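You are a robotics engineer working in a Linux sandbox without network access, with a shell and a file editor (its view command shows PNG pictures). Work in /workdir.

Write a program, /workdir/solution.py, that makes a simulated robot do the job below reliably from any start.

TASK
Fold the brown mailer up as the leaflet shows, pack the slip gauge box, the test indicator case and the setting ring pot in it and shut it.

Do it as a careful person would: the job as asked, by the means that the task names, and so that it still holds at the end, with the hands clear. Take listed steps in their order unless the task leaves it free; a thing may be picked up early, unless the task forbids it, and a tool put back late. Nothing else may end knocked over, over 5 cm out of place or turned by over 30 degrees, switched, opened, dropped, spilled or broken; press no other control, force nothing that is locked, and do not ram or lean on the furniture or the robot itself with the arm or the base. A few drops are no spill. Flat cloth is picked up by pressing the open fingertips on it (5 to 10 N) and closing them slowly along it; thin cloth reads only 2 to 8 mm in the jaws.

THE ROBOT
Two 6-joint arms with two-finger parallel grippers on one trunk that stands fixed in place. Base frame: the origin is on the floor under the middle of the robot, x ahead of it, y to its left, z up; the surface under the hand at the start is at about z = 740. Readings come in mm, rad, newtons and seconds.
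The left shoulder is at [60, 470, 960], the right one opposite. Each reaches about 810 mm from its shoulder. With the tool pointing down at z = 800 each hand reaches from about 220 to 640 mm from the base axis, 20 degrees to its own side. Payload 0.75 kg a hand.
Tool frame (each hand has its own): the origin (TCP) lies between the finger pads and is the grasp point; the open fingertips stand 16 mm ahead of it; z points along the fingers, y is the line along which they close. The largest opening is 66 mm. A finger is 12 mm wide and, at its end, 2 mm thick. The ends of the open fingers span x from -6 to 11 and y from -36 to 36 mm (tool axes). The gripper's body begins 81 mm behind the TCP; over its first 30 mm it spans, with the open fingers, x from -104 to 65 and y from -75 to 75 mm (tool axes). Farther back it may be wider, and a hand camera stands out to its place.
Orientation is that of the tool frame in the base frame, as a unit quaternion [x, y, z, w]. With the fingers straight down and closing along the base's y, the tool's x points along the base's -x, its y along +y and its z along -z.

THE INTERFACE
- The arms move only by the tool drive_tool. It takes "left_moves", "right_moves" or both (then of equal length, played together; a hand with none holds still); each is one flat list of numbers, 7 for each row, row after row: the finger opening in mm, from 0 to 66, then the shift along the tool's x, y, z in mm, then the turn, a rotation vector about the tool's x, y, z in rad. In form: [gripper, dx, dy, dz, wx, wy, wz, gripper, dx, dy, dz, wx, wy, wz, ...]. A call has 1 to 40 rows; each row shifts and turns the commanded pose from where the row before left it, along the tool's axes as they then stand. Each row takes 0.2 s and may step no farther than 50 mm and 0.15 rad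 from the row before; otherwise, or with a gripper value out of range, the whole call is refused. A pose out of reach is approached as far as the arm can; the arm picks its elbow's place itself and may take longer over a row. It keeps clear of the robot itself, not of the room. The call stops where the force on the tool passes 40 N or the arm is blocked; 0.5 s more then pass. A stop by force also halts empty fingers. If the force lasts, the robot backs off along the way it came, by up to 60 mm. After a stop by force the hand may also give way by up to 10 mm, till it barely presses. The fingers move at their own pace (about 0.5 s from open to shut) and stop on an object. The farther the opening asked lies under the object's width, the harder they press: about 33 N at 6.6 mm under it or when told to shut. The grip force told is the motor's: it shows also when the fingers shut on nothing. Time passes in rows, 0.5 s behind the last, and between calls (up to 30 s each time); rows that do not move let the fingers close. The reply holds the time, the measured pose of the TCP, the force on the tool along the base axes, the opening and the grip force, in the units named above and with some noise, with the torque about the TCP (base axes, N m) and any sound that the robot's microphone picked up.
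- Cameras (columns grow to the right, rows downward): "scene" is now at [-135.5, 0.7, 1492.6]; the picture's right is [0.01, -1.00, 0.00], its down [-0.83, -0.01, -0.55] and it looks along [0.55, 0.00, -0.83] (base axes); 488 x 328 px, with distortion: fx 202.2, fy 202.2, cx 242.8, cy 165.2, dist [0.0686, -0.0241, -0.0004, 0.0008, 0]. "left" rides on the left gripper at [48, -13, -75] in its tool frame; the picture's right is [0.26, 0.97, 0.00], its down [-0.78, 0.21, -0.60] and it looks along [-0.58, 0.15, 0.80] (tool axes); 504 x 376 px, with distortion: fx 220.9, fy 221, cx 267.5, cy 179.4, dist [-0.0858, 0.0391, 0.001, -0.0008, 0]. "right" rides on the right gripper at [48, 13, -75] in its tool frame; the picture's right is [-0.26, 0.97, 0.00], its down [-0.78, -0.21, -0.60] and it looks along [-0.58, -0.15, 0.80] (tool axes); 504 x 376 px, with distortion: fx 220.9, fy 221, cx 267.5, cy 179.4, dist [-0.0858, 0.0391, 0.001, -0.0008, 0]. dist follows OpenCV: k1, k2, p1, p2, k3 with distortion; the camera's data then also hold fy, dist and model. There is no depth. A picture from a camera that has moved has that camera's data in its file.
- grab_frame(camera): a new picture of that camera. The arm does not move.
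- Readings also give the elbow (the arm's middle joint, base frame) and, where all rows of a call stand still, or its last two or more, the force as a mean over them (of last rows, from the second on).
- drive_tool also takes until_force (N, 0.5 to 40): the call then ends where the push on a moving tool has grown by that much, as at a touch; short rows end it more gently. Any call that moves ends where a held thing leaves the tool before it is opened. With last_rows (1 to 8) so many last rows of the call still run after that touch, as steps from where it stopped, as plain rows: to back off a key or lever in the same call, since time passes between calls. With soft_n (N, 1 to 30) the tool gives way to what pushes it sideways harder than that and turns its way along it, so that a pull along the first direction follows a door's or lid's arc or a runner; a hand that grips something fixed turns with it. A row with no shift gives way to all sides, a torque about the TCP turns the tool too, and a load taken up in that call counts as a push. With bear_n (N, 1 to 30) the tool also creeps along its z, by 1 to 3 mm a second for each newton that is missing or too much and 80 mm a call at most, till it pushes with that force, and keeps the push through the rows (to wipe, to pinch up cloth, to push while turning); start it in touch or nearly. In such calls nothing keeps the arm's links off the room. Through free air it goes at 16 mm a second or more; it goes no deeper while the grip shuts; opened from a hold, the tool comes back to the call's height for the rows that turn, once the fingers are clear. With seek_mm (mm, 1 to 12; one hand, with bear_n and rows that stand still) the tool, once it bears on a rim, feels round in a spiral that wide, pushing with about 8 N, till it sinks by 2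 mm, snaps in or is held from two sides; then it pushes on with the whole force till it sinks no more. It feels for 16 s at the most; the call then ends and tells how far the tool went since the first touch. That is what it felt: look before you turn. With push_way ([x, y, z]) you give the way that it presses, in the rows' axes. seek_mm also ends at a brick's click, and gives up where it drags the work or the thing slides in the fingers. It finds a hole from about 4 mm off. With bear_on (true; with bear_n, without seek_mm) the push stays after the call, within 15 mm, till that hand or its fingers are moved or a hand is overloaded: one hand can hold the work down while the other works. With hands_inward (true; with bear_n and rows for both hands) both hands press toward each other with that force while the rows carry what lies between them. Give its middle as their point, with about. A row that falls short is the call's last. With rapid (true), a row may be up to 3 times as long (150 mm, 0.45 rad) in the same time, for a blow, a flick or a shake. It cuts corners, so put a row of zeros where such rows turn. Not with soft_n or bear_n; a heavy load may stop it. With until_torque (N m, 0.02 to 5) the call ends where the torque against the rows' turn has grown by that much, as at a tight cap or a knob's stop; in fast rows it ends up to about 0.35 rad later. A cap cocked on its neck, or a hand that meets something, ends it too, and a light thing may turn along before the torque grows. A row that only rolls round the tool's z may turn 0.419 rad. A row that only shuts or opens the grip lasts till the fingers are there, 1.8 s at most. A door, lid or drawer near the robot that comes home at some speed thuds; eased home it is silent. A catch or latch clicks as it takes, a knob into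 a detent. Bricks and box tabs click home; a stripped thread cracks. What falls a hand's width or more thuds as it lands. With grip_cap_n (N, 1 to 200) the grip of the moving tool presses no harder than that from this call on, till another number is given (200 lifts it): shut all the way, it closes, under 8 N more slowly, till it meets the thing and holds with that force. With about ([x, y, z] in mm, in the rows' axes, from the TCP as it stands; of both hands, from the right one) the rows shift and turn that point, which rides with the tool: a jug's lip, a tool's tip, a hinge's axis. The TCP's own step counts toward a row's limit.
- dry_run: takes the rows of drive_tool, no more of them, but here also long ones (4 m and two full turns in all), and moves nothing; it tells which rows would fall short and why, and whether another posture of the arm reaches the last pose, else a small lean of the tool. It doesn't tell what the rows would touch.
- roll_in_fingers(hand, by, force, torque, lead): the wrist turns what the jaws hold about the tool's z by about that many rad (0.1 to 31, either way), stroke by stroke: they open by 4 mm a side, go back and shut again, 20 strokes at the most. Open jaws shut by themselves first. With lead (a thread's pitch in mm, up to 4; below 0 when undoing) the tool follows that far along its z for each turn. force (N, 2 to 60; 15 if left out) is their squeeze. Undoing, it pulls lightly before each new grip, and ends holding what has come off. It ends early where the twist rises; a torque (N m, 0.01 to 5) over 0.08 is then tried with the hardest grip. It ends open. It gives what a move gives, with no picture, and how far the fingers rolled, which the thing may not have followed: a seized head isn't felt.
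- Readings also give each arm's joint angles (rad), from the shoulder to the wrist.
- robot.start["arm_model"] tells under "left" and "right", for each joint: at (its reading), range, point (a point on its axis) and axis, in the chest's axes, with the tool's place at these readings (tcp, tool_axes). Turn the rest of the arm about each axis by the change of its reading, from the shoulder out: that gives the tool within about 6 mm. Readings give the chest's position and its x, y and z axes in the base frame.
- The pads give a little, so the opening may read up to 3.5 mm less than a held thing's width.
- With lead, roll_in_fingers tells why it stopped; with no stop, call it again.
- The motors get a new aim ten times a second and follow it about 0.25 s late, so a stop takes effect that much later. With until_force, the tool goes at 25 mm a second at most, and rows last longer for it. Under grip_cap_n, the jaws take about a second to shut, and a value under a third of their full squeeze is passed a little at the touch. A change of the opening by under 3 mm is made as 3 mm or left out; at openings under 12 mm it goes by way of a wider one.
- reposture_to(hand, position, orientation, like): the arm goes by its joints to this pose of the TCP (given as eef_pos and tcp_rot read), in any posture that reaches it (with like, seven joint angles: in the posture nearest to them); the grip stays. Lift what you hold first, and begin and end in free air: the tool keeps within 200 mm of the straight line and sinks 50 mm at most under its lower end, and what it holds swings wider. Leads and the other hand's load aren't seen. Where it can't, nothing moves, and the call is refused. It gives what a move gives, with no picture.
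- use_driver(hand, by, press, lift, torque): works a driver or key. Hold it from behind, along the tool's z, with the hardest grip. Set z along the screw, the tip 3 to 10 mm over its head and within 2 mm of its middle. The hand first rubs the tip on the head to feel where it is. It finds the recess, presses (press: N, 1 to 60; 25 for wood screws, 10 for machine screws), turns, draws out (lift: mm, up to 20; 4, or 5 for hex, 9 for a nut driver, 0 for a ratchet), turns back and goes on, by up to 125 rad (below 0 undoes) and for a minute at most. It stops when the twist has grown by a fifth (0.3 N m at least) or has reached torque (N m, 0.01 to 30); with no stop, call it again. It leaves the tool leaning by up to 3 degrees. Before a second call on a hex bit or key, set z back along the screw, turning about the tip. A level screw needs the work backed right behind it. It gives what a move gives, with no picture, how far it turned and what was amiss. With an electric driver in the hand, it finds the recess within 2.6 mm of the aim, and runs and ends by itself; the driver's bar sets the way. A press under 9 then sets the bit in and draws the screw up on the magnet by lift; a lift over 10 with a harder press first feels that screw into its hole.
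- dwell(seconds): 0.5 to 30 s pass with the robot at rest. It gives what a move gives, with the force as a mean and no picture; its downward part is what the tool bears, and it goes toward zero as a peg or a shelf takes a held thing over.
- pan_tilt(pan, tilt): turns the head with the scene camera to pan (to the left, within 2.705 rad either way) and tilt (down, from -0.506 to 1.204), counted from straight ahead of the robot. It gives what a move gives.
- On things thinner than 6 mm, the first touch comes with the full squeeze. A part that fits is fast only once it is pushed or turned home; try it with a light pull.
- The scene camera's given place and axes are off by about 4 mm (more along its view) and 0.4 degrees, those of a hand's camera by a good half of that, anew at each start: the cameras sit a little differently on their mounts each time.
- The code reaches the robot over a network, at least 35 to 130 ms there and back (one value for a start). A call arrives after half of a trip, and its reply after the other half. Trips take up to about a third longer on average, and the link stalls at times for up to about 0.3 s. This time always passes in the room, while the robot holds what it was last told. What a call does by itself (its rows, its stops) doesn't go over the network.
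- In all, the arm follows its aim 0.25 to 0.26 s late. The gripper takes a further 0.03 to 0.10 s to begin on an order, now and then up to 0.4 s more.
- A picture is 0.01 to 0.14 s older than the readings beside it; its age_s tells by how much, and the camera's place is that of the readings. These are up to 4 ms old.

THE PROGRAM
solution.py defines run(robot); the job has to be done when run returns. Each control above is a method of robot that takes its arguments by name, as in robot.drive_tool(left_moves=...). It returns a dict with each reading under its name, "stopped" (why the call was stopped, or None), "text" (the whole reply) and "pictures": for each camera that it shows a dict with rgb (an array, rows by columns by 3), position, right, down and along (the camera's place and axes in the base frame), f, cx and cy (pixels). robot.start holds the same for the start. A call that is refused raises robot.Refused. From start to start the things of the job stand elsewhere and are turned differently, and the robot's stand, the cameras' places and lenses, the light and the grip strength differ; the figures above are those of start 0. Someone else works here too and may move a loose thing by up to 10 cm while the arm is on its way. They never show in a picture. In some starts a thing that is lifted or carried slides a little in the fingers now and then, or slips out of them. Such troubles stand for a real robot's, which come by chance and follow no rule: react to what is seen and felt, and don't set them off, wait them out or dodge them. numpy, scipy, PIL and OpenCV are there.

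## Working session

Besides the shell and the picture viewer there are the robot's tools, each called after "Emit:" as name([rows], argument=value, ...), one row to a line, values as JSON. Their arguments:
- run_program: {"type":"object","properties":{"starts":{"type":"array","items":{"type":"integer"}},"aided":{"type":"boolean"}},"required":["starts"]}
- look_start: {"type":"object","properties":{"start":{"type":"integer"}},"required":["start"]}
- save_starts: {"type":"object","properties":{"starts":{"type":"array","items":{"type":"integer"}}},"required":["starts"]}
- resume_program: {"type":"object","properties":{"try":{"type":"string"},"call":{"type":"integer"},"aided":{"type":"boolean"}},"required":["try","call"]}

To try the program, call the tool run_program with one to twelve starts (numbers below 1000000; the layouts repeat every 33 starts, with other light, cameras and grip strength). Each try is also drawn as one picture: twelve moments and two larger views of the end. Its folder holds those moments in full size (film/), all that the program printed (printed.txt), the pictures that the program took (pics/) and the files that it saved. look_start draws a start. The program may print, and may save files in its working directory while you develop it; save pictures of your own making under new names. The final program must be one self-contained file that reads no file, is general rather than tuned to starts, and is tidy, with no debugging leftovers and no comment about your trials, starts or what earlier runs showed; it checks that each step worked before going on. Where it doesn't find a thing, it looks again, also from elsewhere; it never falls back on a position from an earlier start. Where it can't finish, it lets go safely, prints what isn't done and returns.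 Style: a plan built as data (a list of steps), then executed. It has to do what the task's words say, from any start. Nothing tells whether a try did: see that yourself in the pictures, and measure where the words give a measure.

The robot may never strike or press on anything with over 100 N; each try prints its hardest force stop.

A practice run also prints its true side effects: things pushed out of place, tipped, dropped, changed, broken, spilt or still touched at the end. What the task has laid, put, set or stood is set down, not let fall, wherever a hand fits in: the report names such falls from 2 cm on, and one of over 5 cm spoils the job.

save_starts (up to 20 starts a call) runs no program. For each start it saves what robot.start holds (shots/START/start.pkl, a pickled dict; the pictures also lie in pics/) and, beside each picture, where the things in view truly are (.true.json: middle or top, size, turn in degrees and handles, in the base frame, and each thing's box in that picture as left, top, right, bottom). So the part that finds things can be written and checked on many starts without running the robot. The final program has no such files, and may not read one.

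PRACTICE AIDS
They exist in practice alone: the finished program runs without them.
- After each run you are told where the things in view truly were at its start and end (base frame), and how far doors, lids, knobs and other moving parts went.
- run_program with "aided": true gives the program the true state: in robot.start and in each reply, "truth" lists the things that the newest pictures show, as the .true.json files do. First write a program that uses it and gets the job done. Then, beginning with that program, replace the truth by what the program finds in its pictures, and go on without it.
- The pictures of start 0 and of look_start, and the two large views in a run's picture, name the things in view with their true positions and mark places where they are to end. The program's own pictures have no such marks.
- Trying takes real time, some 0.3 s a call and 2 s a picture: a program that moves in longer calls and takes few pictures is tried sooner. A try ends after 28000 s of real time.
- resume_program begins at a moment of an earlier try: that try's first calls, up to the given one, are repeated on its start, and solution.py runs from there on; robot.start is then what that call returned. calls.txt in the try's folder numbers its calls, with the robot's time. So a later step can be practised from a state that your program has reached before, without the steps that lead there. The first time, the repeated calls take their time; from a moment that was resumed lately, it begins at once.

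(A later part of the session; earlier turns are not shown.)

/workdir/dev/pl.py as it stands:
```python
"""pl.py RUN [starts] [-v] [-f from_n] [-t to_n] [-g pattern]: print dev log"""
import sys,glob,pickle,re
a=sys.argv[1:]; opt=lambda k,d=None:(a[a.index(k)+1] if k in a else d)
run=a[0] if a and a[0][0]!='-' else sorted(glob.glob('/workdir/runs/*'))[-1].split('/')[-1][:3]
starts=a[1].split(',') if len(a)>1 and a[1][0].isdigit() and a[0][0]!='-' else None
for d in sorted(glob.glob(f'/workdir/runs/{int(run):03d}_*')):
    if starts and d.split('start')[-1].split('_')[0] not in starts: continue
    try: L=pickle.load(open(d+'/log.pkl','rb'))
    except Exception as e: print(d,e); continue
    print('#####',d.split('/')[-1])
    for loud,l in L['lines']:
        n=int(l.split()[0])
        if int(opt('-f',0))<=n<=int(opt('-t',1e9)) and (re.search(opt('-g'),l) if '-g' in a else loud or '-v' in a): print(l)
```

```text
truly, at the end (base frame, mm): brown mailer left wall top middle [393.0, 65.0, 795.0], turned to 80.2 degrees (shut 90.0, open 0.0); brown mailer right wall top middle [395.0, -125.0, 795.0], turned to 79.7 degrees (shut 90.0, open 0.0); brown mailer left lid wing middle [393.0, 57.0, 773.0], turned to 88.8 degrees (shut 90.0, open 0.0); brown mailer left inner wall middle [393.0, 61.0, 770.0], turned to 98.9 degrees (shut 90.0, open 0.0); brown mailer left outer wall middle [393.0, 68.0, 768.0], turned to 89.6 degrees (shut 90.0, open 0.0); brown mailer right lid wing middle [395.0, -117.0, 773.0], turned to 88.8 degrees (shut 90.0, open 0.0); brown mailer right inner wall middle [395.0, -121.0, 770.0], turned to 99.4 degrees (shut 90.0, open 0.0); brown mailer right outer wall middle [395.0, -129.0, 768.0], turned to 89.6 degrees (shut 90.0, open 0.0);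 brown mailer lid middle [394.0, -30.0, 792.0], turned to 91.2 degrees (shut 90.0, open 0.0); brown mailer front wall middle [337.0, -31.0, 768.0], turned to 89.3 degrees (shut 90.0, open 0.0); brown mailer tuck flap middle [340.0, -31.0, 767.0], turned to 88.3 degrees (shut 90.0, open 0.0); brown mailer back wall middle [450.0, -30.0, 768.0], turned to 91.2 degrees (shut 90.0, open 0.0); outgoing tray middle [438.0, 254.0, 747.0], turned 167.0 degrees; red banana plug middle [602.0, 295.0, 746.0], turned -90.0 degrees; red banana plug middle [602.0, 335.0, 746.0], turned -90.0 degrees; yellow banana plug middle [602.0, 380.0, 746.0], turned -90.0 degrees
truly, parts that move: brown mailer front wall turns from 90 (shut) to 0 (open) degrees: -0 at the start, -0 to 90.8 on the way, 89.3 at the end; brown mailer left front ear turns from 90 (shut) to 0 (open) degrees: -0 at the start, -0 to 151.9 on the way, 89.5 at the end; brown mailer left outer wall turns from 90 (shut) to 0 (open) degrees: -0 at the start, -0 to 90.5 on the way, 89.6 at the end; brown mailer left inner wall turns from 90 (shut) to 0 (open) degrees: 0 at the start, 0 to 109.4 on the way, 98.9 at the end; brown mailer left wall top turns from 90 (shut) to 0 (open) degrees: 0 at the start, -0.2 to 99.3 on the way, 80.2 at the end; brown mailer right front ear turns from 90 (shut) to 0 (open) degrees: -0 at the start, -0 to 155 on the way, 89.5 at the end; brown mailer back wall turns from 90 (shut) to 0 (open) degrees: -0 at the start, -0 to 160.8 on the way, 91.2 at the end; brown mailer right outer wall turns from 90 (shut) to 0 (open) degrees: -0 at the start, -0 to 90.5 on the way, 89.6 at the end

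start 128: the program ran to its end; ended at 983 s after 575 calls; force stops 0; side effects: none; picture: runs/089_start128/film.png
truly, at the start (base frame, mm): brown mailer middle [360.0, -80.0, 741.0], turned -70.0 degrees; slip gauge box middle [547.0, 184.0, 754.0], turned -105.0 degrees; brown mailer inside top [364.0, -79.0, 743.0], turned -70.0 degrees; test indicator case middle [472.0, 211.0, 754.0], turned -114.0 degrees; setting ring pot middle [398.0, 237.0, 754.0], turned -109.0 degrees; brown mailer front wall middle [283.0, -108.0, 741.0], turned to 0.0 degrees (shut 90.0, open 0.0); brown mailer right front ear middle [325.0, -220.0, 741.0], turned to -0.0 degrees (shut 90.0, open 0.0); brown mailer right outer wall middle [403.0, -197.0, 741.0], turned to -0.0 degrees (shut 90.0, open 0.0); outgoing tray middle [472.0, 211.0, 747.0], turned -109.0 degrees; brown mailer back wall middle [438.0, -51.0, 741.0], turned to -0.0 degrees (shut 90.0, open 0.0); brown mailer left inner wall middle [297.0, 93.0, 741.0], turned to 0.0 degrees (shut 90.0, open 0.0); brown mailer left back ear middle [396.0, 61.0, 741.0], turned to 0.0 degrees (shut 90.0, open 0.0); brown mailer right wall top middle [413.0, -225.0, 741.0], turned to 0.0 degrees (shut 90.0, open 0.0); brown mailer left wall top middle [307.0, 66.0, 741.0], turned to 0.0 degrees (shut 90.0, open 0.0); brown mailer left front ear middle [243.0, 4.0, 741.0], turned to -0.0 degrees (shut 90.0, open 0.0); brown mailer left outer wall middle [317.0, 37.0, 741.0], turned to -0.0 degrees (shut 90.0, open 0.0)
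truly, at the end (base frame, mm): brown mailer left wall top middle [384.0, 58.0, 795.0], turned to 80.0 degrees (shut 90.0, open 0.0); brown mailer right wall top middle [385.0, -132.0, 795.0], turned to 80.0 degrees (shut 90.0, open 0.0); brown mailer left lid wing middle [384.0, 50.0, 773.0], turned to 88.8 degrees (shut 90.0, open 0.0); brown mailer left outer wall middle [384.0, 61.0, 768.0], turned to 89.6 degrees (shut 90.0, open 0.0); brown mailer left inner wall middle [384.0, 54.0, 770.0], turned to 99.1 degrees (shut 90.0, open 0.0); brown mailer right lid wing middle [386.0, -125.0, 773.0], turned to 88.8 degrees (shut 90.0, open 0.0); brown mailer right inner wall middle [385.0, -129.0, 770.0], turned to 99.2 degrees (shut 90.0, open 0.0); brown mailer right outer wall middle [385.0, -136.0, 768.0], turned to 89.6 degrees (shut 90.0, open 0.0); brown mailer lid middle [385.0, -37.0, 792.0], turned to 91.5 degrees (shut 90.0, open 0.0); brown mailer front wall middle [328.0, -38.0, 768.0], turned to 89.4 degrees (shut 90.0, open 0.0); brown mailer tuck flap middle [331.0, -38.0, 767.0], turned to 88.0 degrees (shut 90.0, open 0.0); brown mailer back wall middle [441.0, -37.0, 768.0], turned to 90.9 degrees (shut 90.0, open 0.0); outgoing tray middle [472.0, 210.0, 747.0], turned -109.0 degrees; red banana plug middle [552.0, 345.0, 746.0], turned -90.0 degrees; black banana plug middle [552.0, -425.0, 746.0], turned -90.0 degrees; red banana plug middle [552.0, 385.0, 746.0], turned -90.0 degrees
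truly, parts that move: brown mailer front wall turns from 90 (shut) to 0 (open) degrees: 0 at the start, 0 to 90.7 on the way, 89.4 at the end; brown mailer right front ear turns from 90 (shut) to 0 (open) degrees: -0 at the start, -0 to 151.9 on the way, 89.5 at the end; brown mailer right outer wall turns from 90 (shut) to 0 (open) degrees: -0 at the start, -0 to 90.5 on the way, 89.6 at the end; brown mailer back wall turns from 90 (shut) to 0 (open) degrees: -0 at the start, -0 to 160.9 on the way, 90.9 at the end; brown mailer left inner wall turns from 90 (shut) to 0 (open) degrees: 0 at the start, 0 to 109.6 on the way, 99.1 at the end; brown mailer left back ear turns from 90 (shut) to 0 (open) degrees: 0 at the start, -73.8 to 151.9 on the way, 89.5 at the end; brown mailer right wall top turns from 90 (shut) to 0 (open) degrees: 0 at the start, 0 to 98.4 on the way, 80 at the end; brown mailer left wall top turns from 90 (shut) to 0 (open) degrees: 0 at the start, -0.3 to 99.2 on the way, 80 at the end

start 129: the program ran to its end; ended at 1068 s after 630 calls; force stops 0; side effects: none; picture: runs/089_start129/film.png
truly, at the start (base frame, mm): brown mailer middle [394.0, -284.0, 741.0], turned -77.0 degrees; slip gauge box middle [510.0, 159.0, 754.0], turned -80.0 degrees; brown mailer inside top [398.0, -283.0, 743.0], turned -77.0 degrees; test indicator case middle [430.0, 151.0, 754.0], turned -89.0 degrees; setting ring pot middle [352.0, 143.0, 754.0], turned -84.0 degrees; brown mailer left outer wall middle [365.0, -163.0, 741.0], turned to -0.0 degrees (shut 90.0, open 0.0); brown mailer left front ear middle [287.0, -186.0, 741.0], turned to -0.0 degrees (shut 90.0, open 0.0); brown mailer front wall middle [313.0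, -303.0, 741.0], turned to 0.0 degrees (shut 90.0, open 0.0); brown mailer left wall top middle [359.0, -133.0, 741.0], turned to 0.0 degrees (shut 90.0, open 0.0); brown mailer left inner wall middle [352.0, -105.0, 741.0], turned to 0.0 degrees (shut 90.0, open 0.0); brown mailer left back ear middle [446.0, -149.0, 741.0], turned to 0.0 degrees (shut 90.0, open 0.0); brown mailer back wall middle [475.0, -265.0, 741.0], turned to -0.0 degrees (shut 90.0, open 0.0); outgoing tray middle [430.0, 151.0, 747.0], turned -84.0 degrees; brown mailer right front ear middle [342.0, -419.0, 741.0], turned to -0.0 degrees (shut 90.0, open 0.0); brown mailer right outer wall middle [423.0, -406.0, 741.0], turned to -0.0 degrees (shut 90.0, open 0.0); brown mailer left lid wing middle [531.0, -143.0, 741.0], turned to 0.0 degrees (shut 90.0, open 0.0)
truly, at the end (base frame, mm): brown mailer left wall top middle [387.0, 23.0, 795.0], turned to 80.0 degrees (shut 90.0, open 0.0); brown mailer right wall top middle [386.0, -167.0, 795.0], turned to 80.2 degrees (shut 90.0, open 0.0); brown mailer left lid wing middle [387.0, 15.0, 773.0], turned to 88.8 degrees (shut 90.0, open 0.0); brown mailer left outer wall middle [387.0, 27.0, 768.0], turned to 89.6 degrees (shut 90.0, open 0.0); brown mailer left inner wall middle [387.0, 19.0, 770.0], turned to 99.2 degrees (shut 90.0, open 0.0); brown mailer right lid wing middle [387.0, -159.0, 773.0], turned to 88.8 degrees (shut 90.0, open 0.0); brown mailer right inner wall middle [386.0, -163.0, 770.0], turned to 98.9 degrees (shut 90.0, open 0.0); brown mailer right outer wall middle [386.0, -170.0, 768.0], turned to 89.6 degrees (shut 90.0, open 0.0); brown mailer lid middle [388.0, -72.0, 792.0], turned to 91.5 degrees (shut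 90.0, open 0.0); outgoing tray middle [427.0, 148.0, 747.0], turned -85.0 degrees; brown mailer front wall middle [330.0, -72.0, 768.0], turned to 89.4 degrees (shut 90.0, open 0.0); brown mailer tuck flap middle [333.0, -72.0, 767.0], turned to 88.0 degrees (shut 90.0, open 0.0); brown mailer back wall middle [443.0, -72.0, 768.0], turned to 90.9 degrees (shut 90.0, open 0.0); red banana plug middle [602.0, 195.0, 746.0], turned -90.0 degrees; red banana plug middle [602.0, 235.0, 746.0], turned -90.0 degrees; yellow banana plug middle [602.0, 280.0, 746.0], turned -90.0 degrees
truly, parts that move: brown mailer left outer wall turns from 90 (shut) to 0 (open) degrees: -0 at the start, -0.2 to 90.5 on the way, 89.6 at the end; brown mailer left front ear turns from 90 (shut) to 0 (open) degrees: -0 at the start, -0 to 160.6 on the way, 89.5 at the end; brown mailer front wall turns from 90 (shut) to 0 (open) degrees: 0 at the start, 0 to 91.3 on the way, 89.4 at the end; brown mailer left wall top turns from 90 (shut) to 0 (open) degrees: 0 at the start, -0.3 to 98.6 on the way, 80 at the end; brown mailer left inner wall turns from 90 (shut) to 0 (open) degrees: 0 at the start, 0 to 110.4 on the way, 99.2 at the end; brown mailer left back ear turns from 90 (shut) to 0 (open) degrees: 0 at the start, -73.7 to 149.3 on the way, 89.5 at the end; brown mailer back wall turns from 90 (shut) to 0 (open) degrees: -0 at the start, -0 to 160.8 on the way, 90.9 at the end; brown mailer right front ear turns from 90 (shut) to 0 (open) degrees: -0 at the start, -0 to 152.8 on the way, 89.5 at the end

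start 130: the program ran to its end; ended at 1051 s after 602 calls; force stops 0; side effects: none; picture: runs/089_start130/film.png
truly, at the start (base frame, mm): brown mailer middle [470.0, -248.0, 741.0], turned 129.0 degrees; slip gauge box middle [453.0, 45.0, 754.0], turned 99.0 degrees; brown mailer inside top [467.0, -250.0, 743.0], turned 129.0 degrees; test indicator case middle [533.0, 52.0, 754.0], turned 90.0 degrees; setting ring pot middle [610.0, 58.0, 754.0], turned 95.0 degrees; brown mailer left back ear middle [481.0, -392.0, 741.0], turned to 0.0 degrees (shut 90.0, open 0.0); brown mailer left outer wall middle [548.0, -345.0, 741.0], turned to -0.0 degrees (shut 90.0, open 0.0); brown mailer back wall middle [405.0, -299.0, 741.0], turned to -0.0 degrees (shut 90.0, open 0.0); brown mailer left wall top middle [567.0, -369.0, 741.0], turned to 0.0 degrees (shut 90.0, open 0.0); brown mailer left lid wing middle [407.0, -434.0, 741.0], turned to 0.0 degrees (shut 90.0, open 0.0); brown mailer left inner wall middle [585.0, -392.0, 741.0], turned to 0.0 degrees (shut 90.0, open 0.0); brown mailer lid middle [342.0, -350.0, 741.0], turned to -0.0 degrees (shut 90.0, open 0.0); brown mailer left front ear middle [609.0, -290.0, 741.0], turned to -0.0 degrees (shut 90.0, open 0.0); brown mailer front wall middle [535.0, -196.0, 741.0], turned to 0.0 degrees (shut 90.0, open 0.0); brown mailer right back ear middle [332.0, -205.0, 741.0], turned to 0.0 degrees (shut 90.0, open 0.0); brown mailer tuck flap middle [281.0, -399.0, 741.0], turned to -0.0 degrees (shut 90.0, open 0.0)
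truly, at the end (base frame, mm): brown mailer left wall top middle [369.0, -76.0, 795.0], turned to 79.9 degrees (shut 90.0, open 0.0); brown mailer right wall top middle [379.0, -266.0, 795.0], turned to 81.1 degrees (shut 90.0, open 0.0); brown mailer left lid wing middle [369.0, -83.0, 773.0], turned to 88.8 degrees (shut 90.0, open 0.0); brown mailer left outer wall middle [369.0, -72.0, 768.0], turned to 89.6 degrees (shut 90.0, open 0.0); brown mailer left inner wall middle [369.0, -79.0, 770.0], turned to 99.2 degrees (shut 90.0, open 0.0); brown mailer right lid wing middle [378.0, -258.0, 773.0], turned to 88.8 degrees (shut 90.0, open 0.0); brown mailer right inner wall middle [378.0, -262.0, 770.0], turned to 98.0 degrees (shut 90.0, open 0.0); brown mailer right outer wall middle [379.0, -269.0, 768.0], turned to 89.5 degrees (shut 90.0, open 0.0); brown mailer lid middle [374.0, -171.0, 792.0], turned to 91.5 degrees (shut 90.0, open 0.0); brown mailer front wall middle [317.0, -174.0, 768.0], turned to 89.4 degrees (shut 90.0, open 0.0); brown mailer tuck flap middle [320.0, -174.0, 767.0], turned to 88.0 degrees (shut 90.0, open 0.0); brown mailer back wall middle [430.0, -168.0, 768.0], turned to 90.9 degrees (shut 90.0, open 0.0); outgoing tray middle [526.0, 55.0, 747.0], turned 94.0 degrees; red banana plug middle [602.0, 195.0, 746.0], turned -90.0 degrees; red banana plug middle [602.0, 235.0, 746.0], turned -90.0 degrees
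truly, parts that move: brown mailer left back ear turns from 90 (shut) to 0 (open) degrees: 0 at the start, -75 to 152.2 on the way, 89.5 at the end; brown mailer left outer wall turns from 90 (shut) to 0 (open) degrees: -0 at the start, -0 to 90.5 on the way, 89.6 at the end; brown mailer back wall turns from 90 (shut) to 0 (open) degrees: -0 at the start, -0 to 161.2 on the way, 90.9 at the end; brown mailer left wall top turns from 90 (shut) to 0 (open) degrees: 0 at the start, -0.3 to 99 on the way, 79.9 at the end; brown mailer left lid wing turns from 90 (shut) to 0 (open) degrees: 0 at the start, 0 to 121.8 on the way, 88.8 at the end; brown mailer left inner wall turns from 90 (shut) to 0 (open) degrees: 0 at the start, 0 to 110.4 on the way, 99.2 at the end; brown mailer lid turns from 90 (shut) to 0 (open) degrees: -0 at the start, -0.4 to 91.5 on the way, 91.5 at the end; brown mailer left front ear turns from 90 (shut) to 0 (open) degrees: -0 at the start, -0 to 158.3 on the way, 89.5 at the end

start 131: the program ran to its end; ended at 978 s after 566 calls; force stops 0; side effects: none; picture: runs/089_start131/film.png
truly, at the start (base frame, mm): brown mailer middle [353.0, -146.0, 741.0], turned -138.0 degrees; slip gauge box middle [575.0, 93.0, 754.0], turned -99.0 degrees; brown mailer inside top [356.0, -149.0, 743.0], turned -138.0 degrees; test indicator case middle [497.0, 111.0, 754.0], turned -108.0 degrees; setting ring pot middle [421.0, 128.0, 754.0], turned -103.0 degrees; brown mailer left front ear middle [387.0, -5.0, 741.0], turned to -0.0 degrees (shut 90.0, open 0.0); outgoing tray middle [497.0, 111.0, 747.0], turned -103.0 degrees; brown mailer front wall middle [298.0, -85.0, 741.0], turned to 0.0 degrees (shut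 90.0, open 0.0); brown mailer left wall top middle [468.0, -41.0, 741.0], turned to 0.0 degrees (shut 90.0, open 0.0); brown mailer left outer wall middle [446.0, -62.0, 741.0], turned to -0.0 degrees (shut 90.0, open 0.0); brown mailer left inner wall middle [489.0, -22.0, 741.0], turned to 0.0 degrees (shut 90.0, open 0.0); red banana plug middle [502.0, 245.0, 746.0], turned -90.0 degrees; brown mailer back wall middle [409.0, -207.0, 741.0], turned to -0.0 degrees (shut 90.0, open 0.0); brown mailer right outer wall middle [261.0, -230.0, 741.0], turned to -0.0 degrees (shut 90.0, open 0.0); brown mailer right front ear middle [210.0, -166.0, 741.0], turned to -0.0 degrees (shut 90.0, open 0.0); red banana plug middle [502.0, 285.0, 746.0], turned -90.0 degrees
truly, at the end (base frame, mm): brown mailer left wall top middle [391.0, -29.0, 795.0], turned to 79.7 degrees (shut 90.0, open 0.0); brown mailer right wall top middle [391.0, -220.0, 795.0], turned to 80.0 degrees (shut 90.0, open 0.0); brown mailer left lid wing middle [391.0, -37.0, 773.0], turned to 88.8 degrees (shut 90.0, open 0.0); brown mailer right lid wing middle [392.0, -212.0, 773.0], turned to 88.8 degrees (shut 90.0, open 0.0); brown mailer left outer wall middle [391.0, -26.0, 768.0], turned to 89.6 degrees (shut 90.0, open 0.0); brown mailer left inner wall middle [391.0, -33.0, 770.0], turned to 99.4 degrees (shut 90.0, open 0.0); brown mailer right inner wall middle [391.0, -216.0, 770.0], turned to 99.1 degrees (shut 90.0, open 0.0); brown mailer right outer wall middle [391.0, -223.0, 768.0], turned to 89.6 degrees (shut 90.0, open 0.0); brown mailer lid middle [392.0, -124.0, 792.0], turned to 91.5 degrees (shut 90.0, open 0.0); brown mailer front wall middle [334.0, -125.0, 768.0],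 turned to 89.4 degrees (shut 90.0, open 0.0); brown mailer tuck flap middle [337.0, -125.0, 767.0], turned to 88.0 degrees (shut 90.0, open 0.0); brown mailer back wall middle [447.0, -124.0, 768.0], turned to 90.9 degrees (shut 90.0, open 0.0); outgoing tray middle [497.0, 110.0, 747.0], turned -103.0 degrees; red banana plug middle [502.0, 245.0, 746.0], turned -90.0 degrees; red banana plug middle [502.0, 285.0, 746.0], turned -90.0 degrees; black banana plug middle [502.0, -525.0, 746.0], turned -90.0 degrees
truly, parts that move: brown mailer left front ear turns from 90 (shut) to 0 (open) degrees: -0 at the start, -0 to 158 on the way, 89.5 at the end; brown mailer front wall turns from 90 (shut) to 0 (open) degrees: 0 at the start, 0 to 90.5 on the way, 89.4 at the end; brown mailer left wall top turns from 90 (shut) to 0 (open) degrees: 0 at the start, -0.3 to 97.9 on the way, 79.7 at the end; brown mailer left outer wall turns from 90 (shut) to 0 (open) degrees: -0 at the start, -0.1 to 90.5 on the way, 89.6 at the end; brown mailer left inner wall turns from 90 (shut) to 0 (open) degrees: 0 at the start, 0 to 110.1 on the way, 99.4 at the end; brown mailer back wall turns from 90 (shut) to 0 (open) degrees: -0 at the start, -0 to 161.4 on the way, 90.9 at the end; brown mailer right outer wall turns from 90 (shut) to 0 (open) degrees: -0 at the start, -0 to 90.5 on the way, 89.6 at the end; brown mailer right front ear turns from 90 (shut) to 0 (open) degrees: -0 at the start, -0 to 158 on the way, 89.5 at the end

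start 132: the program ran to its end; ended at 1049 s after 585 calls; force stops 0; side effects: none; picture: runs/089_start132/film.png
truly, at the start (base frame, mm): brown mailer middle [403.0, -262.0, 741.0], turned -102.0 degrees; slip gauge box middle [440.0, 222.0, 754.0], turned 4.0 degrees; brown mailer inside top [407.0, -262.0, 743.0], turned -102.0 degrees; test indicator case middle [440.0, 142.0, 754.0], turned -5.0 degrees; setting ring pot middle [440.0, 64.0, 754.0], turned 0.0 degrees; outgoing tray middle [440.0, 142.0, 747.0], turned 0.0 degrees; brown mailer left front ear middle [347.0, -128.0, 741.0], turned to -0.0 degrees (shut 90.0, open 0.0); brown mailer front wall middle [322.0, -245.0, 741.0], turned to 0.0 degrees (shut 90.0, open 0.0); brown mailer left outer wall middle [428.0, -139.0, 741.0], turned to -0.0 degrees (shut 90.0, open 0.0); brown mailer left wall top middle [434.0, -110.0, 741.0], turned to 0.0 degrees (shut 90.0, open 0.0); brown mailer left inner wall middle [440.0, -81.0, 741.0], turned to 0.0 degrees (shut 90.0, open 0.0); brown mailer left back ear middle [507.0, -161.0, 741.0], turned to 0.0 degrees (shut 90.0, open 0.0); brown mailer right front ear middle [299.0, -363.0, 741.0], turned to -0.0 degrees (shut 90.0, open 0.0); brown mailer back wall middle [484.0, -278.0, 741.0], turned to -0.0 degrees (shut 90.0, open 0.0); brown mailer right outer wall middle [378.0, -384.0, 741.0], turned to -0.0 degrees (shut 90.0, open 0.0); red banana plug middle [602.0, 195.0, 746.0], turned -90.0 degrees
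truly, at the end (base frame, mm): brown mailer left wall top middle [391.0, -32.0, 795.0], turned to 80.0 degrees (shut 90.0, open 0.0); brown mailer right wall top middle [389.0, -223.0, 795.0], turned to 79.7 degrees (shut 90.0, open 0.0); brown mailer left lid wing middle [391.0, -40.0, 773.0], turned to 88.8 degrees (shut 90.0, open 0.0); brown mailer right lid wing middle [389.0, -215.0, 773.0], turned to 88.8 degrees (shut 90.0, open 0.0); brown mailer left inner wall middle [391.0, -36.0, 770.0], turned to 99.2 degrees (shut 90.0, open 0.0); brown mailer left outer wall middle [391.0, -29.0, 768.0], turned to 89.6 degrees (shut 90.0, open 0.0); brown mailer right inner wall middle [389.0, -219.0, 770.0], turned to 99.4 degrees (shut 90.0, open 0.0); brown mailer right outer wall middle [389.0, -226.0, 768.0], turned to 89.6 degrees (shut 90.0, open 0.0); brown mailer lid middle [391.0, -127.0, 792.0], turned to 91.5 degrees (shut 90.0, open 0.0); brown mailer front wall middle [333.0, -127.0, 768.0], turned to 89.4 degrees (shut 90.0, open 0.0); brown mailer tuck flap middle [336.0, -127.0, 767.0], turned to 88.0 degrees (shut 90.0, open 0.0); brown mailer back wall middle [446.0, -128.0, 768.0], turned to 90.9 degrees (shut 90.0, open 0.0); outgoing tray middle [442.0, 158.0, 747.0], turned 2.0 degrees; red banana plug middle [602.0, 195.0, 746.0], turned -90.0 degrees; red banana plug middle [602.0, 235.0, 746.0], turned -90.0 degrees; yellow banana plug middle [602.0, 280.0, 746.0], turned -90.0 degrees
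truly, parts that move: brown mailer left front ear turns from 90 (shut) to 0 (open) degrees: -0 at the start, -0 to 152.9 on the way, 89.5 at the end; brown mailer front wall turns from 90 (shut) to 0 (open) degrees: 0 at the start, 0 to 91.1 on the way, 89.4 at the end; brown mailer left outer wall turns from 90 (shut) to 0 (open) degrees: -0 at the start, -0 to 90.5 on the way, 89.6 at the end; brown mailer left wall top turns from 90 (shut) to 0 (open) degrees: 0 at the start, -0.3 to 97.6 on the way, 80 at the end; brown mailer left inner wall turns from 90 (shut) to 0 (open) degrees: 0 at the start, 0 to 110.7 on the way, 99.2 at the end; brown mailer left back ear turns from 90 (shut) to 0 (open) degrees: 0 at the start, -76.6 to 147.9 on the way, 89.5 at the end; brown mailer right front ear turns from 90 (shut) to 0 (open) degrees: -0 at the start, -0 to 157.8 on the way, 89.5 at the end; brown mailer back wall turns from 90 (shut) to 0 (open) degrees: -0 at the start, -0 to 161.7 on the way, 90.9 at the end
```

```bash
cd /workdir && python3 dev/pl.py 089 -g '!!|Trace|==.* [1-9] t=|item |Stopped|folded, packed' | cut -c1-200 | head -120
```

```text
##### 089_start122
103 == slide the blank between the hands 1 t=155
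116 == slide the blank between the hands 2 t=175
601 !! The mailer is folded, packed and shut.
##### 089_start123
103 == slide the blank between the hands 1 t=159
567 !! The mailer is folded, packed and shut.
##### 089_start124
87 == slide the blank between the hands 1 t=130
100 == slide the blank between the hands 2 t=151
186 !! break the front and back creases: the front edge has slipped off the finger
199 == break the front and back creases 1 t=298
602 !! The mailer is folded, packed and shut.
##### 089_start125
103 == slide the blank between the hands 1 t=156
563 !! The mailer is folded, packed and shut.
##### 089_start126
103 == slide the blank between the hands 1 t=164
575 !! The mailer is folded, packed and shut.
##### 089_start127
103 == slide the blank between the hands 1 t=161
576 !! The mailer is folded, packed and shut.
##### 089_start128
103 == slide the blank between the hands 1 t=163
575 !! The mailer is folded, packed and shut.
##### 089_start129
100 == slide the blank between the hands 1 t=156
113 == slide the blank between the hands 2 t=172
126 == slide the blank between the hands 3 t=192
445 !! pack the test indicator case: stopped in row 11 (left hand): the held thing left the tool
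459 == pack the test indicator case 1 t=766
630 !! The mailer is folded, packed and shut.
##### 089_start130
103 == slide the blank between the hands 1 t=162
116 == slide the blank between the hands 2 t=181
129 == slide the blank between the hands 3 t=199
602 !! The mailer is folded, packed and shut.
##### 089_start131
565 !! The mailer is folded, packed and shut.
##### 089_start132
99 == slide the blank between the hands 1 t=163
112 == slide the blank between the hands 2 t=183
585 !! The mailer is folded, packed and shut.
```

View /workdir/runs/089_start130/film.png

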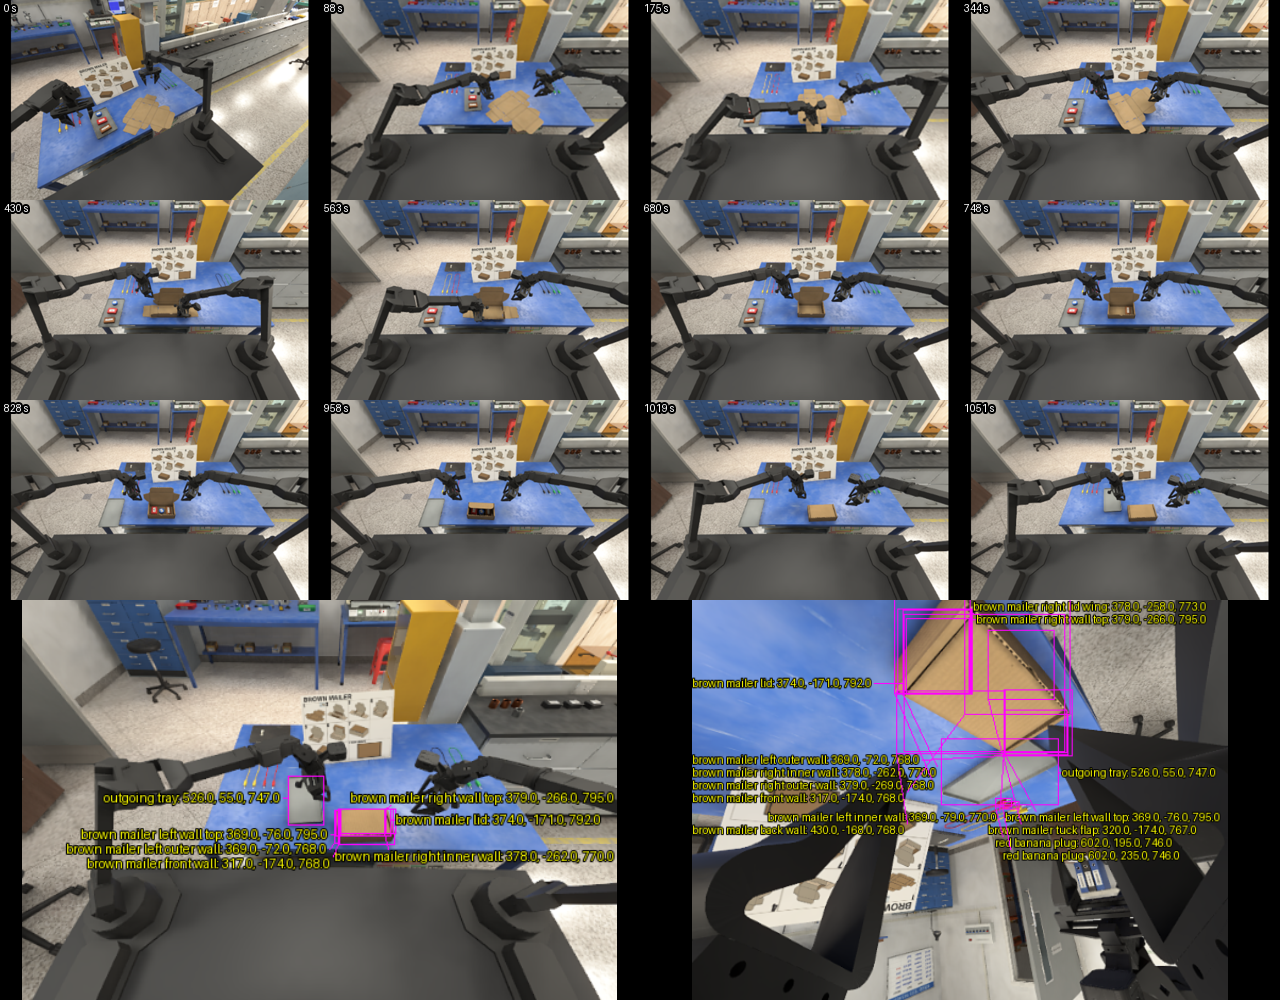

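```bash
cd /workdir && cp -r src /tmp/src_089_ok && python3 dev/final.py && sed -n 1,470p /tmp/final.py
```

```text
2081 lines; DEV 0 widths [126, 21, 4, 0]
"""Folds the brown mailer, packs the slip gauge box, the indicator case and the ring pot, and shuts it.

Lengths are in mm, forces in N, moments in N mm, hinge and aiming angles in degrees and joint angles
in rad. The mailer's frame has its origin on the bench under the middle of the base, x to the right,
y toward the lid and z up. The job itself is the list PLAN at the end of the file.
"""
import contextlib
import itertools
import re
from collections import Counter, namedtuple

import cv2
import numpy as np
from scipy import ndimage, optimize
from scipy.spatial.transform import Rotation


# ---------------------------------------------------------------------------------------- geometry

X, Y, UP = np.eye(3)
ZERO = np.zeros(3)
BENCH = 740.0
ramp = np.interp


class Setback(Exception):
    """Something did not go as it should; the step is looked at again and repeated."""


def vec(*values):
    return np.array(values, float)


def sin(degrees):
    return np.sin(np.radians(degrees))


def cos(degrees):
    return np.cos(np.radians(degrees))


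def norm(v):
    return np.linalg.norm(v, axis=-1)


def unit(v):
    return np.asarray(v, float) / norm(v)[..., None]


def wrap(degrees, period=360):
    return (degrees + period / 2) % period - period / 2


def pose(rotation=None, position=ZERO):
    T = np.eye(4)
    if rotation is not None:
        T[:3, :3] = rotation
    T[:3, 3] = position
    return T


def twist(turn, position=ZERO):
    """The pose given by a rotation vector in rad and a shift."""
    return pose(cv2.Rodrigues(np.array(turn, float))[0], position)


def turn_of(T):
    return Rotation.from_matrix(T[:3, :3]).as_rotvec()


def inverse(T):
    return pose(T[:3, :3].T, -T[:3, :3].T @ T[:3, 3])


def apply(T, points):
    return np.asarray(points, float) @ T[:3, :3].T + T[:3, 3]


def shifted(T, shift):
    return pose(T[:3, :3], T[:3, 3] + shift)


def hinged(point, axis, degrees):
    """The turn about a line."""
    T = twist(unit(axis) * np.radians(degrees))
    return shifted(T, point - apply(T, point))


def between(T0, T1, share):
    return shifted(T0 @ twist(share * turn_of(inverse(T0) @ T1)), share * (T1 - T0)[:3, 3])


def on_bench(x, y, yaw):
    return twist(np.radians(yaw) * UP, (x, y, BENCH))


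def place_of(T):
    """x, y and yaw of a pose on the bench."""
    return vec(T[0, 3], T[1, 3], np.degrees(np.arctan2(T[1, 0], T[0, 0])))


def near(place, other, distance, turn):
    return norm((place - other)[:2]) < distance and abs(wrap(place[2] - other[2])) < turn


def heading(azimuth, dip):
    return vec(cos(azimuth) * cos(dip), sin(azimuth) * cos(dip), -sin(dip))


TIP = vec(3, 0, 16)


def tool(point, along, camera_side, tip=TIP):
    """The tool pose that points one way, has its camera on a given side and its tip at a point."""
    z = unit(along)
    y = unit(np.cross(z, camera_side))
    R = np.column_stack([np.cross(y, z), y, z])
    return pose(R, point - R @ tip)


def aim(point, azimuth, dip, roll=0, tip=TIP, side=1):
    """The tool pose by its angles; roll 0 has the camera underneath, side -1 mirrors in x."""
    azimuth = azimuth if side > 0 else 180 - azimuth
    along = heading(azimuth, dip)
    camera_side = apply(hinged(ZERO, along, roll * side), heading(azimuth, dip + 90))
    return tool(vec(side, 1, 1) * point, along, camera_side, tip)


def finger(T, toward, grip):
    """In tool axes, the tip of the finger that lies toward a direction."""
    return TIP + Y * grip / 2 * np.sign(T[:3, 1] @ toward)


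def with_finger(T, toward, grip, point):
    """The tool turned as T with the tip of the finger that lies toward a direction at a point."""
    return shifted(T, point - apply(T, finger(T, toward, grip)))


# ---------------------------------------------------------------------------------------- the arms

LOW = vec(-3.05, -1.815, 0.035, -3.05, -1.83, -3.05)
HIGH = vec(3.05, 1.22, 3.106, 3.05, 2.199, 3.05)
ELBOW = vec(59.55, 0, 300)
FOREARM, HAND = 300.0, 199.7
MASSES = vec(0, 0.79, 0.32, 0.41, 0.11, 0.85)
MASS_CENTRES = vec((0, 0, 0), (20, 0, 200), (0, 0, 105), (0, 0, 50), (0, 0, 45), (-15, 0, -100))
COMPLIANCE = vec(15, 3.3, 3.8, 10, 7, 40) / 1000
FINGER_BALLS = ((3, 2, 10, 6), (0, 6, -6, 11), (-2, 11, -28, 18), (-5, 15, -58, 25))
HAND_BALLS = [(-5, y, -97, 34) for y in (-50, -17, 17, 50)] + [
    (-72, 0, -130, 42), (42, 0, -91, 33), (0, 0, -135, 46), (0, 0, -190, 46)]

# A point of a path: the tool's pose, the force that it is to exert there, and the finger opening.
Way = namedtuple('Way', 'pose force grip', defaults=(ZERO, None))


def stand_distance(points):
    return np.hypot(np.maximum(points[..., 0] - 165, 0), np.maximum(points[..., 2] - 850, 0))


class Arm:
    """One arm: its kinematics, its calibration and where it has been sent."""

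    def __init__(self, rig, name, side):
        self.rig, self.name, self.side = rig, name, side
        self.shoulder = vec(60, 470 * side, 960)
        self.lens_mount = tool(vec(47.7, -12.7 * side, -75), vec(-0.5764, 0.153 * side, 0.8027),
                               vec(0.2566 * side, 0.9665, 0), ZERO) @ twist(-0.0015 * X)
        self.offsets = np.zeros(6)      # the true joint angles less their readings
        self.mount_error = np.eye(4)
        self.grip = 66.0
        self.rest()

    def links(self, q):
        s = self.side
        joints = ((-s * UP, self.shoulder), (Y, ZERO), (Y, ELBOW), (-s * UP, 200 * UP),
                  (Y, (FOREARM - 200) * UP), (-s * UP, HAND * UP))
        frames = [twist(axis * angle, at) for (axis, at), angle in zip(joints, q)]
        return list(itertools.accumulate(frames, np.matmul))

    def forward(self, q):
        return self.links(q)[-1]

    def solve(self, T, near=None, wrist=1):
        """The joint angles for a pose: those nearest to given ones, or with the wrist bent one way."""
        w = T[:3, 3] - HAND * T[:3, 2] - self.shoulder
        upper = norm(ELBOW)
        c = (w @ w - upper ** 2 - FOREARM ** 2) / (2 * upper * FOREARM)
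        if abs(c) > 1:
            return None
        yaw, bend, lead = np.arctan2(w[1], w[0]), np.arccos(c), np.arctan2(ELBOW[0], ELBOW[2])
        lift = (np.arctan2(norm(w[:2]), w[2]) - lead
                - np.arctan2(FOREARM * np.sin(bend), upper + FOREARM * c))
        M = (twist(yaw * UP) @ twist((lift + bend + lead) * Y)).T @ T
        s = self.side
        both = [vec(-s * yaw, lift, bend + lead, -s * np.arctan2(k * M[1, 2], k * M[0, 2]),
                    k * np.arccos(np.clip(M[2, 2], -1, 1)), -s * np.arctan2(k * M[2, 1], -k * M[2, 0]))
                for k in (wrist, -wrist)]
        return both[0] if near is None else min(both, key=lambda q: np.abs(q - near).sum())

    def margin(self, q):
        """How far true joint angles are from their limits and from the stretched arm."""
        if q is None:
            return -1.0
        q = q - self.offsets
        return min((q - LOW).min(), (HIGH - q).min(), q[2] - 0.4)

    def can(self, *poses, wrist=1):
        """Whether the hand can go through poses one after the other, with some room at its joints."""
        joints = [self.solve(self.rig.frame @ T, wrist=wrist) for T in poses]
        return min(map(self.margin, joints)) > 0.08 and np.abs(np.diff(joints, axis=0)).max() < 1.5

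    def loads(self, q, force=ZERO):
        """For each joint: its sag, its lag by friction, and how far it yields to a force at the tip."""
        links = self.links(q)
        s = self.side
        axes = vec(*(T[:3, 1] if i in (1, 2, 4) else -s * T[:3, 2] for i, T in enumerate(links)))
        origins = vec(*(T[:3, 3] for T in links))
        moments = vec(*(m * apply(T, c) for m, T, c in zip(MASSES, links, MASS_CENTRES)))
        levers = np.cumsum(moments[::-1], 0)[::-1] - np.cumsum(MASSES[::-1])[::-1, None] * origins
        weight = (np.cross(levers / 1000, -9.81 * UP) * axes).sum(1)
        return vec(vec(1, 0, 8, 0, 0, 1) + vec(0, 2.3, 0, 10, 8, 40) * weight,
                   vec(1.7, 5 + 1.1 * abs(weight[1]), 6.4, 3.8, 4, 2.2),
                   COMPLIANCE * (np.cross(axes, apply(links[-1], TIP) - origins) @ force)) / 1000

    def aim_for(self, q, force):
        """The command under which the soft joints rest at q while the tip exerts a force."""
        sag, lag, give = self.loads(q, force)
        self.drag = np.clip(self.drag + (q + give - self.strained) / 0.002, -1, 1)
        self.q, self.force, self.strained = q, force, q + give
        self.command = self.forward(self.strained + self.drag * lag - sag + self.trim)
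        return self.command

    def holding_command(self):
        """The command that the robot takes after a stop: the one that keeps the arm where it is."""
        q = self.reading()
        return self.forward(q - self.loads(q)[0])

    def reading(self):
        """The joint readings, refined by the reading of the tool's position."""
        reply = self.rig.reply
        q = np.delete(vec(*reply[self.name + '_joint angles']), 2)
        finer = self.solve(pose(self.forward(q)[:3, :3], reply[self.name + '_eef_pos']), q)
        return q if finer is None or np.abs(finer - q).max() > 0.006 else finer

    def rest(self):
        """Takes the measured pose for the commanded one, as the robot does after a stop."""
        self.q = self.strained = self.reading()
        self.drag, self.trim, self.force = np.zeros(6), np.zeros(6), ZERO
        self.command, self.adrift = self.holding_command(), True

    def learn(self, share=1.0):
        """Corrects the coming commands by how far the arm now rests from where it was sent."""
        self.trim = self.trim + share * (self.q - self.reading())

    @property
    def goal(self):
        return inverse(self.rig.frame) @ self.forward(self.q + self.offsets)

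    @property
    def at(self):
        return inverse(self.rig.frame) @ self.forward(self.reading() + self.offsets)

    @property
    def width(self):
        return self.rig.reply[self.name + '_grip_width']

    @property
    def held_up(self):
        """How far above its goal the hand has come to rest."""
        return (self.at - self.goal)[2, 3]

    @property
    def felt(self):
        return norm(vec(*self.rig.reply[self.name + '_wrist_force']))

    @property
    def other(self):
        return self.rig.right if self.side > 0 else self.rig.left

    def balls(self, q, grip):
        """Balls (x, y, z, radius) that cover the hand and the forearm."""
        links = self.links(q)
        fingers = [(x, k * (grip / 2 + y), z, r) for k in (-1, 1) for x, y, z, r in FINGER_BALLS]
        hand, forearm = vec(*fingers, *HAND_BALLS), vec(*((0, 0, z, 42) for z in range(0, 241, 60)))
        hand[:, :3], forearm[:, :3] = apply(links[5], hand[:, :3]), apply(links[2], forearm[:, :3])
        return np.vstack([hand, forearm])

    def move(self, *ways, grip=None, **options):
        if grip is not None:
            self.grip = grip
        self.rig.move({self: ways}, **options)

    def set_grip(self, grip):
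        """Opens or shuts the fingers where the hand stands and gives the opening that they reach."""
        self.move(Way(self.goal, self.rig.frame[:3, :3].T @ self.force), grip=grip, settle=3)
        return self.width

    def jump(self, q):
        """Goes by the joints to true joint angles; this also sets the command absolutely."""
        self.trim, self.adrift = np.zeros(6), False
        T = self.aim_for(q - self.offsets, ZERO)
        self.rig.call('reposture_to', hand=self.name, position=T[:3, 3].tolist(),
                      orientation=Rotation.from_matrix(T[:3, :3]).as_quat().tolist(),
                      like=np.insert(self.q, 2, 0).tolist())

    def raised(self, q, height):
        """Joint angles on the way straight up from q, drawn in where the arm would be too short."""
        T, path = self.forward(q), [q]
        inward = unit((self.shoulder - T[:3, 3]) * (1, 1, 0))
        for z in np.arange(30, height + 1, 30):
            options = (self.solve(shifted(T, z * UP + d * inward), path[-1]) for d in (0, z / 2))
            step = next((o for o in options if self.margin(o) > 0 and abs(o - path[-1]).max() < 0.5
                         and o[4] * np.sign(q[4]) > min(0.15, abs(q[4]))), None)
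            if step is None:
                return None
            path.append(step)
        return path

    def route(self, goal, grip):
        """A way to true joint angles that keeps clear: up, across by the joints, and down."""
        start = self.q + self.offsets
        other = self.other.balls(self.other.q + self.other.offsets, self.other.grip)
        ups = {h: self.raised(start, h) for h in (0, 60, 120, 210)}
        downs = {h: self.raised(goal, h) for h in (0, 60, 120, 210)}
        aside = self.solve(aim((300, 330 * self.side, 1060), -25 * self.side, 70))
        best, best_room = None, -8
        for up, down, detour in sorted(itertools.product(ups, downs, (0, 400)), key=sum):
            if ups[up] is None or downs[down] is None:
                continue
            across = [ups[up][-1], *([aside] if detour else []), downs[down][-1]]
            steps = (np.linspace(a, b, 14)[1:] for a, b in zip(across, across[1:]))
            path = np.vstack([ups[up], *steps, downs[down][::-1]])
            balls = vec(*(self.balls(q, grip) for q in path))
            room = self.rig.room(balls, other)
            gone = np.r_[0, np.cumsum(norm(np.diff(balls[..., :3], axis=0)).mean(1))]
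            wanted = np.minimum(20, np.minimum(room[0] + gone / 6, room[-1] + (gone[-1] - gone) / 6) - 3)
            if (room - wanted).min() > best_room:
                best, best_room = (ups[up], across, downs[down][::-1]), (room - wanted).min()
            if best_room >= 0:
                break
        if best is None:
            raise Setback(f'the {self.name} hand has no clear way')
        return best

    def travel(self, T, grip=None, wrist=1):
        """Goes through free air to a pose."""
        goal = self.solve(self.rig.frame @ T, wrist=wrist)
        if self.margin(goal) < 0:
            raise Setback(f'the {self.name} hand cannot reach')
        grip = self.grip if grip is None else grip
        up, across, down = self.route(goal, max(grip, self.grip, self.width))
        self.trim = np.zeros(6)
        pending = up[1:]
        for a, b in zip(across, across[1:]):
            if a[4] * b[4] > 0 and min(abs(a[4]), abs(b[4])) > 0.25:
                A, B = self.forward(a), self.forward(b)
                rows = max(norm(turn_of(inverse(A) @ B)) / 0.2, norm((A - B)[:3, 3]) / 60,
                           np.abs(a - b).max() / 0.22)
                pending += list(np.linspace(a, b, int(rows) + 2)[1:])
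            else:
                self.follow(pending, grip)
                self.jump(b)
                pending = []
        self.follow(pending + down[1:], grip)

    def follow(self, path, grip):
        if path or grip != self.grip:
            poses = [inverse(self.rig.frame) @ self.forward(q) for q in path]
            self.move(*poses or [self.goal], grip=grip, step=42, turn=0.13)


class Rig:
    """Both arms. Paths are given in the frame self.frame."""

    def __init__(self, robot):
        self.robot, self.reply = robot, robot.start
        self.frame = np.eye(4)
        self.obstacles = []     # functions that give the distance of points from a thing
        self.clicks = 0
        self.left, self.right = Arm(self, 'left', 1), Arm(self, 'right', -1)
        self.arms = (self.left, self.right)

    def call(self, name, **arguments):
        try:
            reply = getattr(self.robot, name)(**arguments)
        except self.robot.Refused as refusal:
            for arm in self.arms:
                arm.rest()
            raise Setback(f'refused: {refusal}')
        if 'left_eef_pos' in reply:
            self.reply = reply
        self.clicks += sum(line.count('click') for line in reply['text'].splitlines() if 'heard' in line)
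        return reply

    def wait(self, seconds):
        self.call('dwell', seconds=seconds)

    def room(self, balls, other=np.zeros((1, 4))):
        """For each set of balls, its least distance from the bench, the stand, obstacles and other balls."""
        centres = balls[..., :3]
        distances = [centres[..., 2] - BENCH - 15, stand_distance(centres),
                     (norm(centres[..., None, :] - other[:, :3]) - other[:, 3]).min(-1)]
        distances += [distance(centres) for distance in self.obstacles]
        return (np.min(distances, 0) - balls[..., 3]).min(-1)

    def commands(self, paths, step, turn):
        """For each row, each arm's opening and commanded pose; the arms keep in time."""
        rows = []
        for i in range(max(map(len, paths.values()))):
            legs, count = {}, 1
            for arm, ways in paths.items():
                way = ways[min(i, len(ways) - 1)]
                way = way if isinstance(way, Way) else Way(way)
                a = Way(arm.forward(arm.q + arm.offsets), arm.force, arm.grip)
                b = Way(self.frame @ way.pose, self.frame[:3, :3] @ way.force,
                        arm.grip if way.grip is None else way.grip)
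                legs[arm] = a, b
                count = max(count, norm((a.pose - b.pose)[:3, 3]) / step, norm(a.force - b.force) / 4,
                            norm(turn_of(inverse(a.pose) @ b.pose)) / turn)
            done = 0
            while done < 1 - 1e-9:
                for part in (1, 2, 4, 8, 16):
                    share = min(1, done + 1 / np.ceil(count - 1e-6) / part)
                    joints = {arm: arm.solve(between(a.pose, b.pose, share), arm.q)
                              for arm, (a, b) in legs.items()}
                    for arm, q in joints.items():
                        if arm.margin(q) < 0:
                            raise Setback(f'the {arm.name} hand cannot follow its path')
                    if all(abs(q - arm.offsets - arm.q).max() < 0.25 for arm, q in joints.items()):
                        break
                done = share
                for arm, (a, b) in legs.items():
                    arm.grip = a.grip + (b.grip - a.grip) * share
                    arm.aim_for(joints[arm] - arm.offsets, a.force + (b.force - a.force) * share)
                rows.append({arm: (arm.grip, arm.command) for arm in self.arms})
        return rows

    def move(self, paths, step=34.0, turn=0.11, settle=0, carrying=False):
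        """Moves one or both arms along lists of poses or Ways."""
        before = {arm: dict(vars(arm)) for arm in self.arms}
        try:
            rows = self.commands(paths, step, turn)
        except Setback:
            for arm in self.arms:
                vars(arm).update(before[arm])
            raise
        rows += rows[-1:] * settle
        told, moving = {arm: before[arm]['command'] for arm in self.arms}, list(paths)
        while rows:
            moves, sent = {arm.name + '_moves': [] for arm in moving}, []
            while rows and len(sent) < 40:
                changes = {arm: inverse(told[arm]) @ rows[0][arm][1] for arm in moving}
                size = max(max(norm(T[:3, 3]) / 49, norm(turn_of(T)) / 0.145) for T in changes.values())
                for arm, change in changes.items():
                    change = between(np.eye(4), change, 1 / max(1, np.ceil(size)))
                    told[arm] = told[arm] @ change
                    numbers = (np.clip(rows[0][arm][0], 0, 66), *change[:3, 3], *turn_of(change))
                    moves[arm.name + '_moves'] += map(float, numbers)
                sent.append(rows.pop(0) if size <= 1 else rows[0])
            reply = self.call('drive_tool', **moves)
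            stopped = reply['stopped'] or ''
            shortfalls = vec((0, 0), *re.findall(r'short by ([\d.]+) mm and ([\d.]+) rad', reply['text']))
            if 'left the tool' in stopped and not carrying:
                rows = sent[int(re.search(r'row (\d+)', stopped)[1]) - 1:] + rows
                told, moving = {arm: arm.holding_command() for arm in self.arms}, self.arms
            elif stopped or (shortfalls > (5, 0.09)).any():
                for arm in self.arms:
                    arm.rest()
                raise Setback(stopped.split(';')[0] or 'a pose was out of reach')
            if stopped or shortfalls.any():
```

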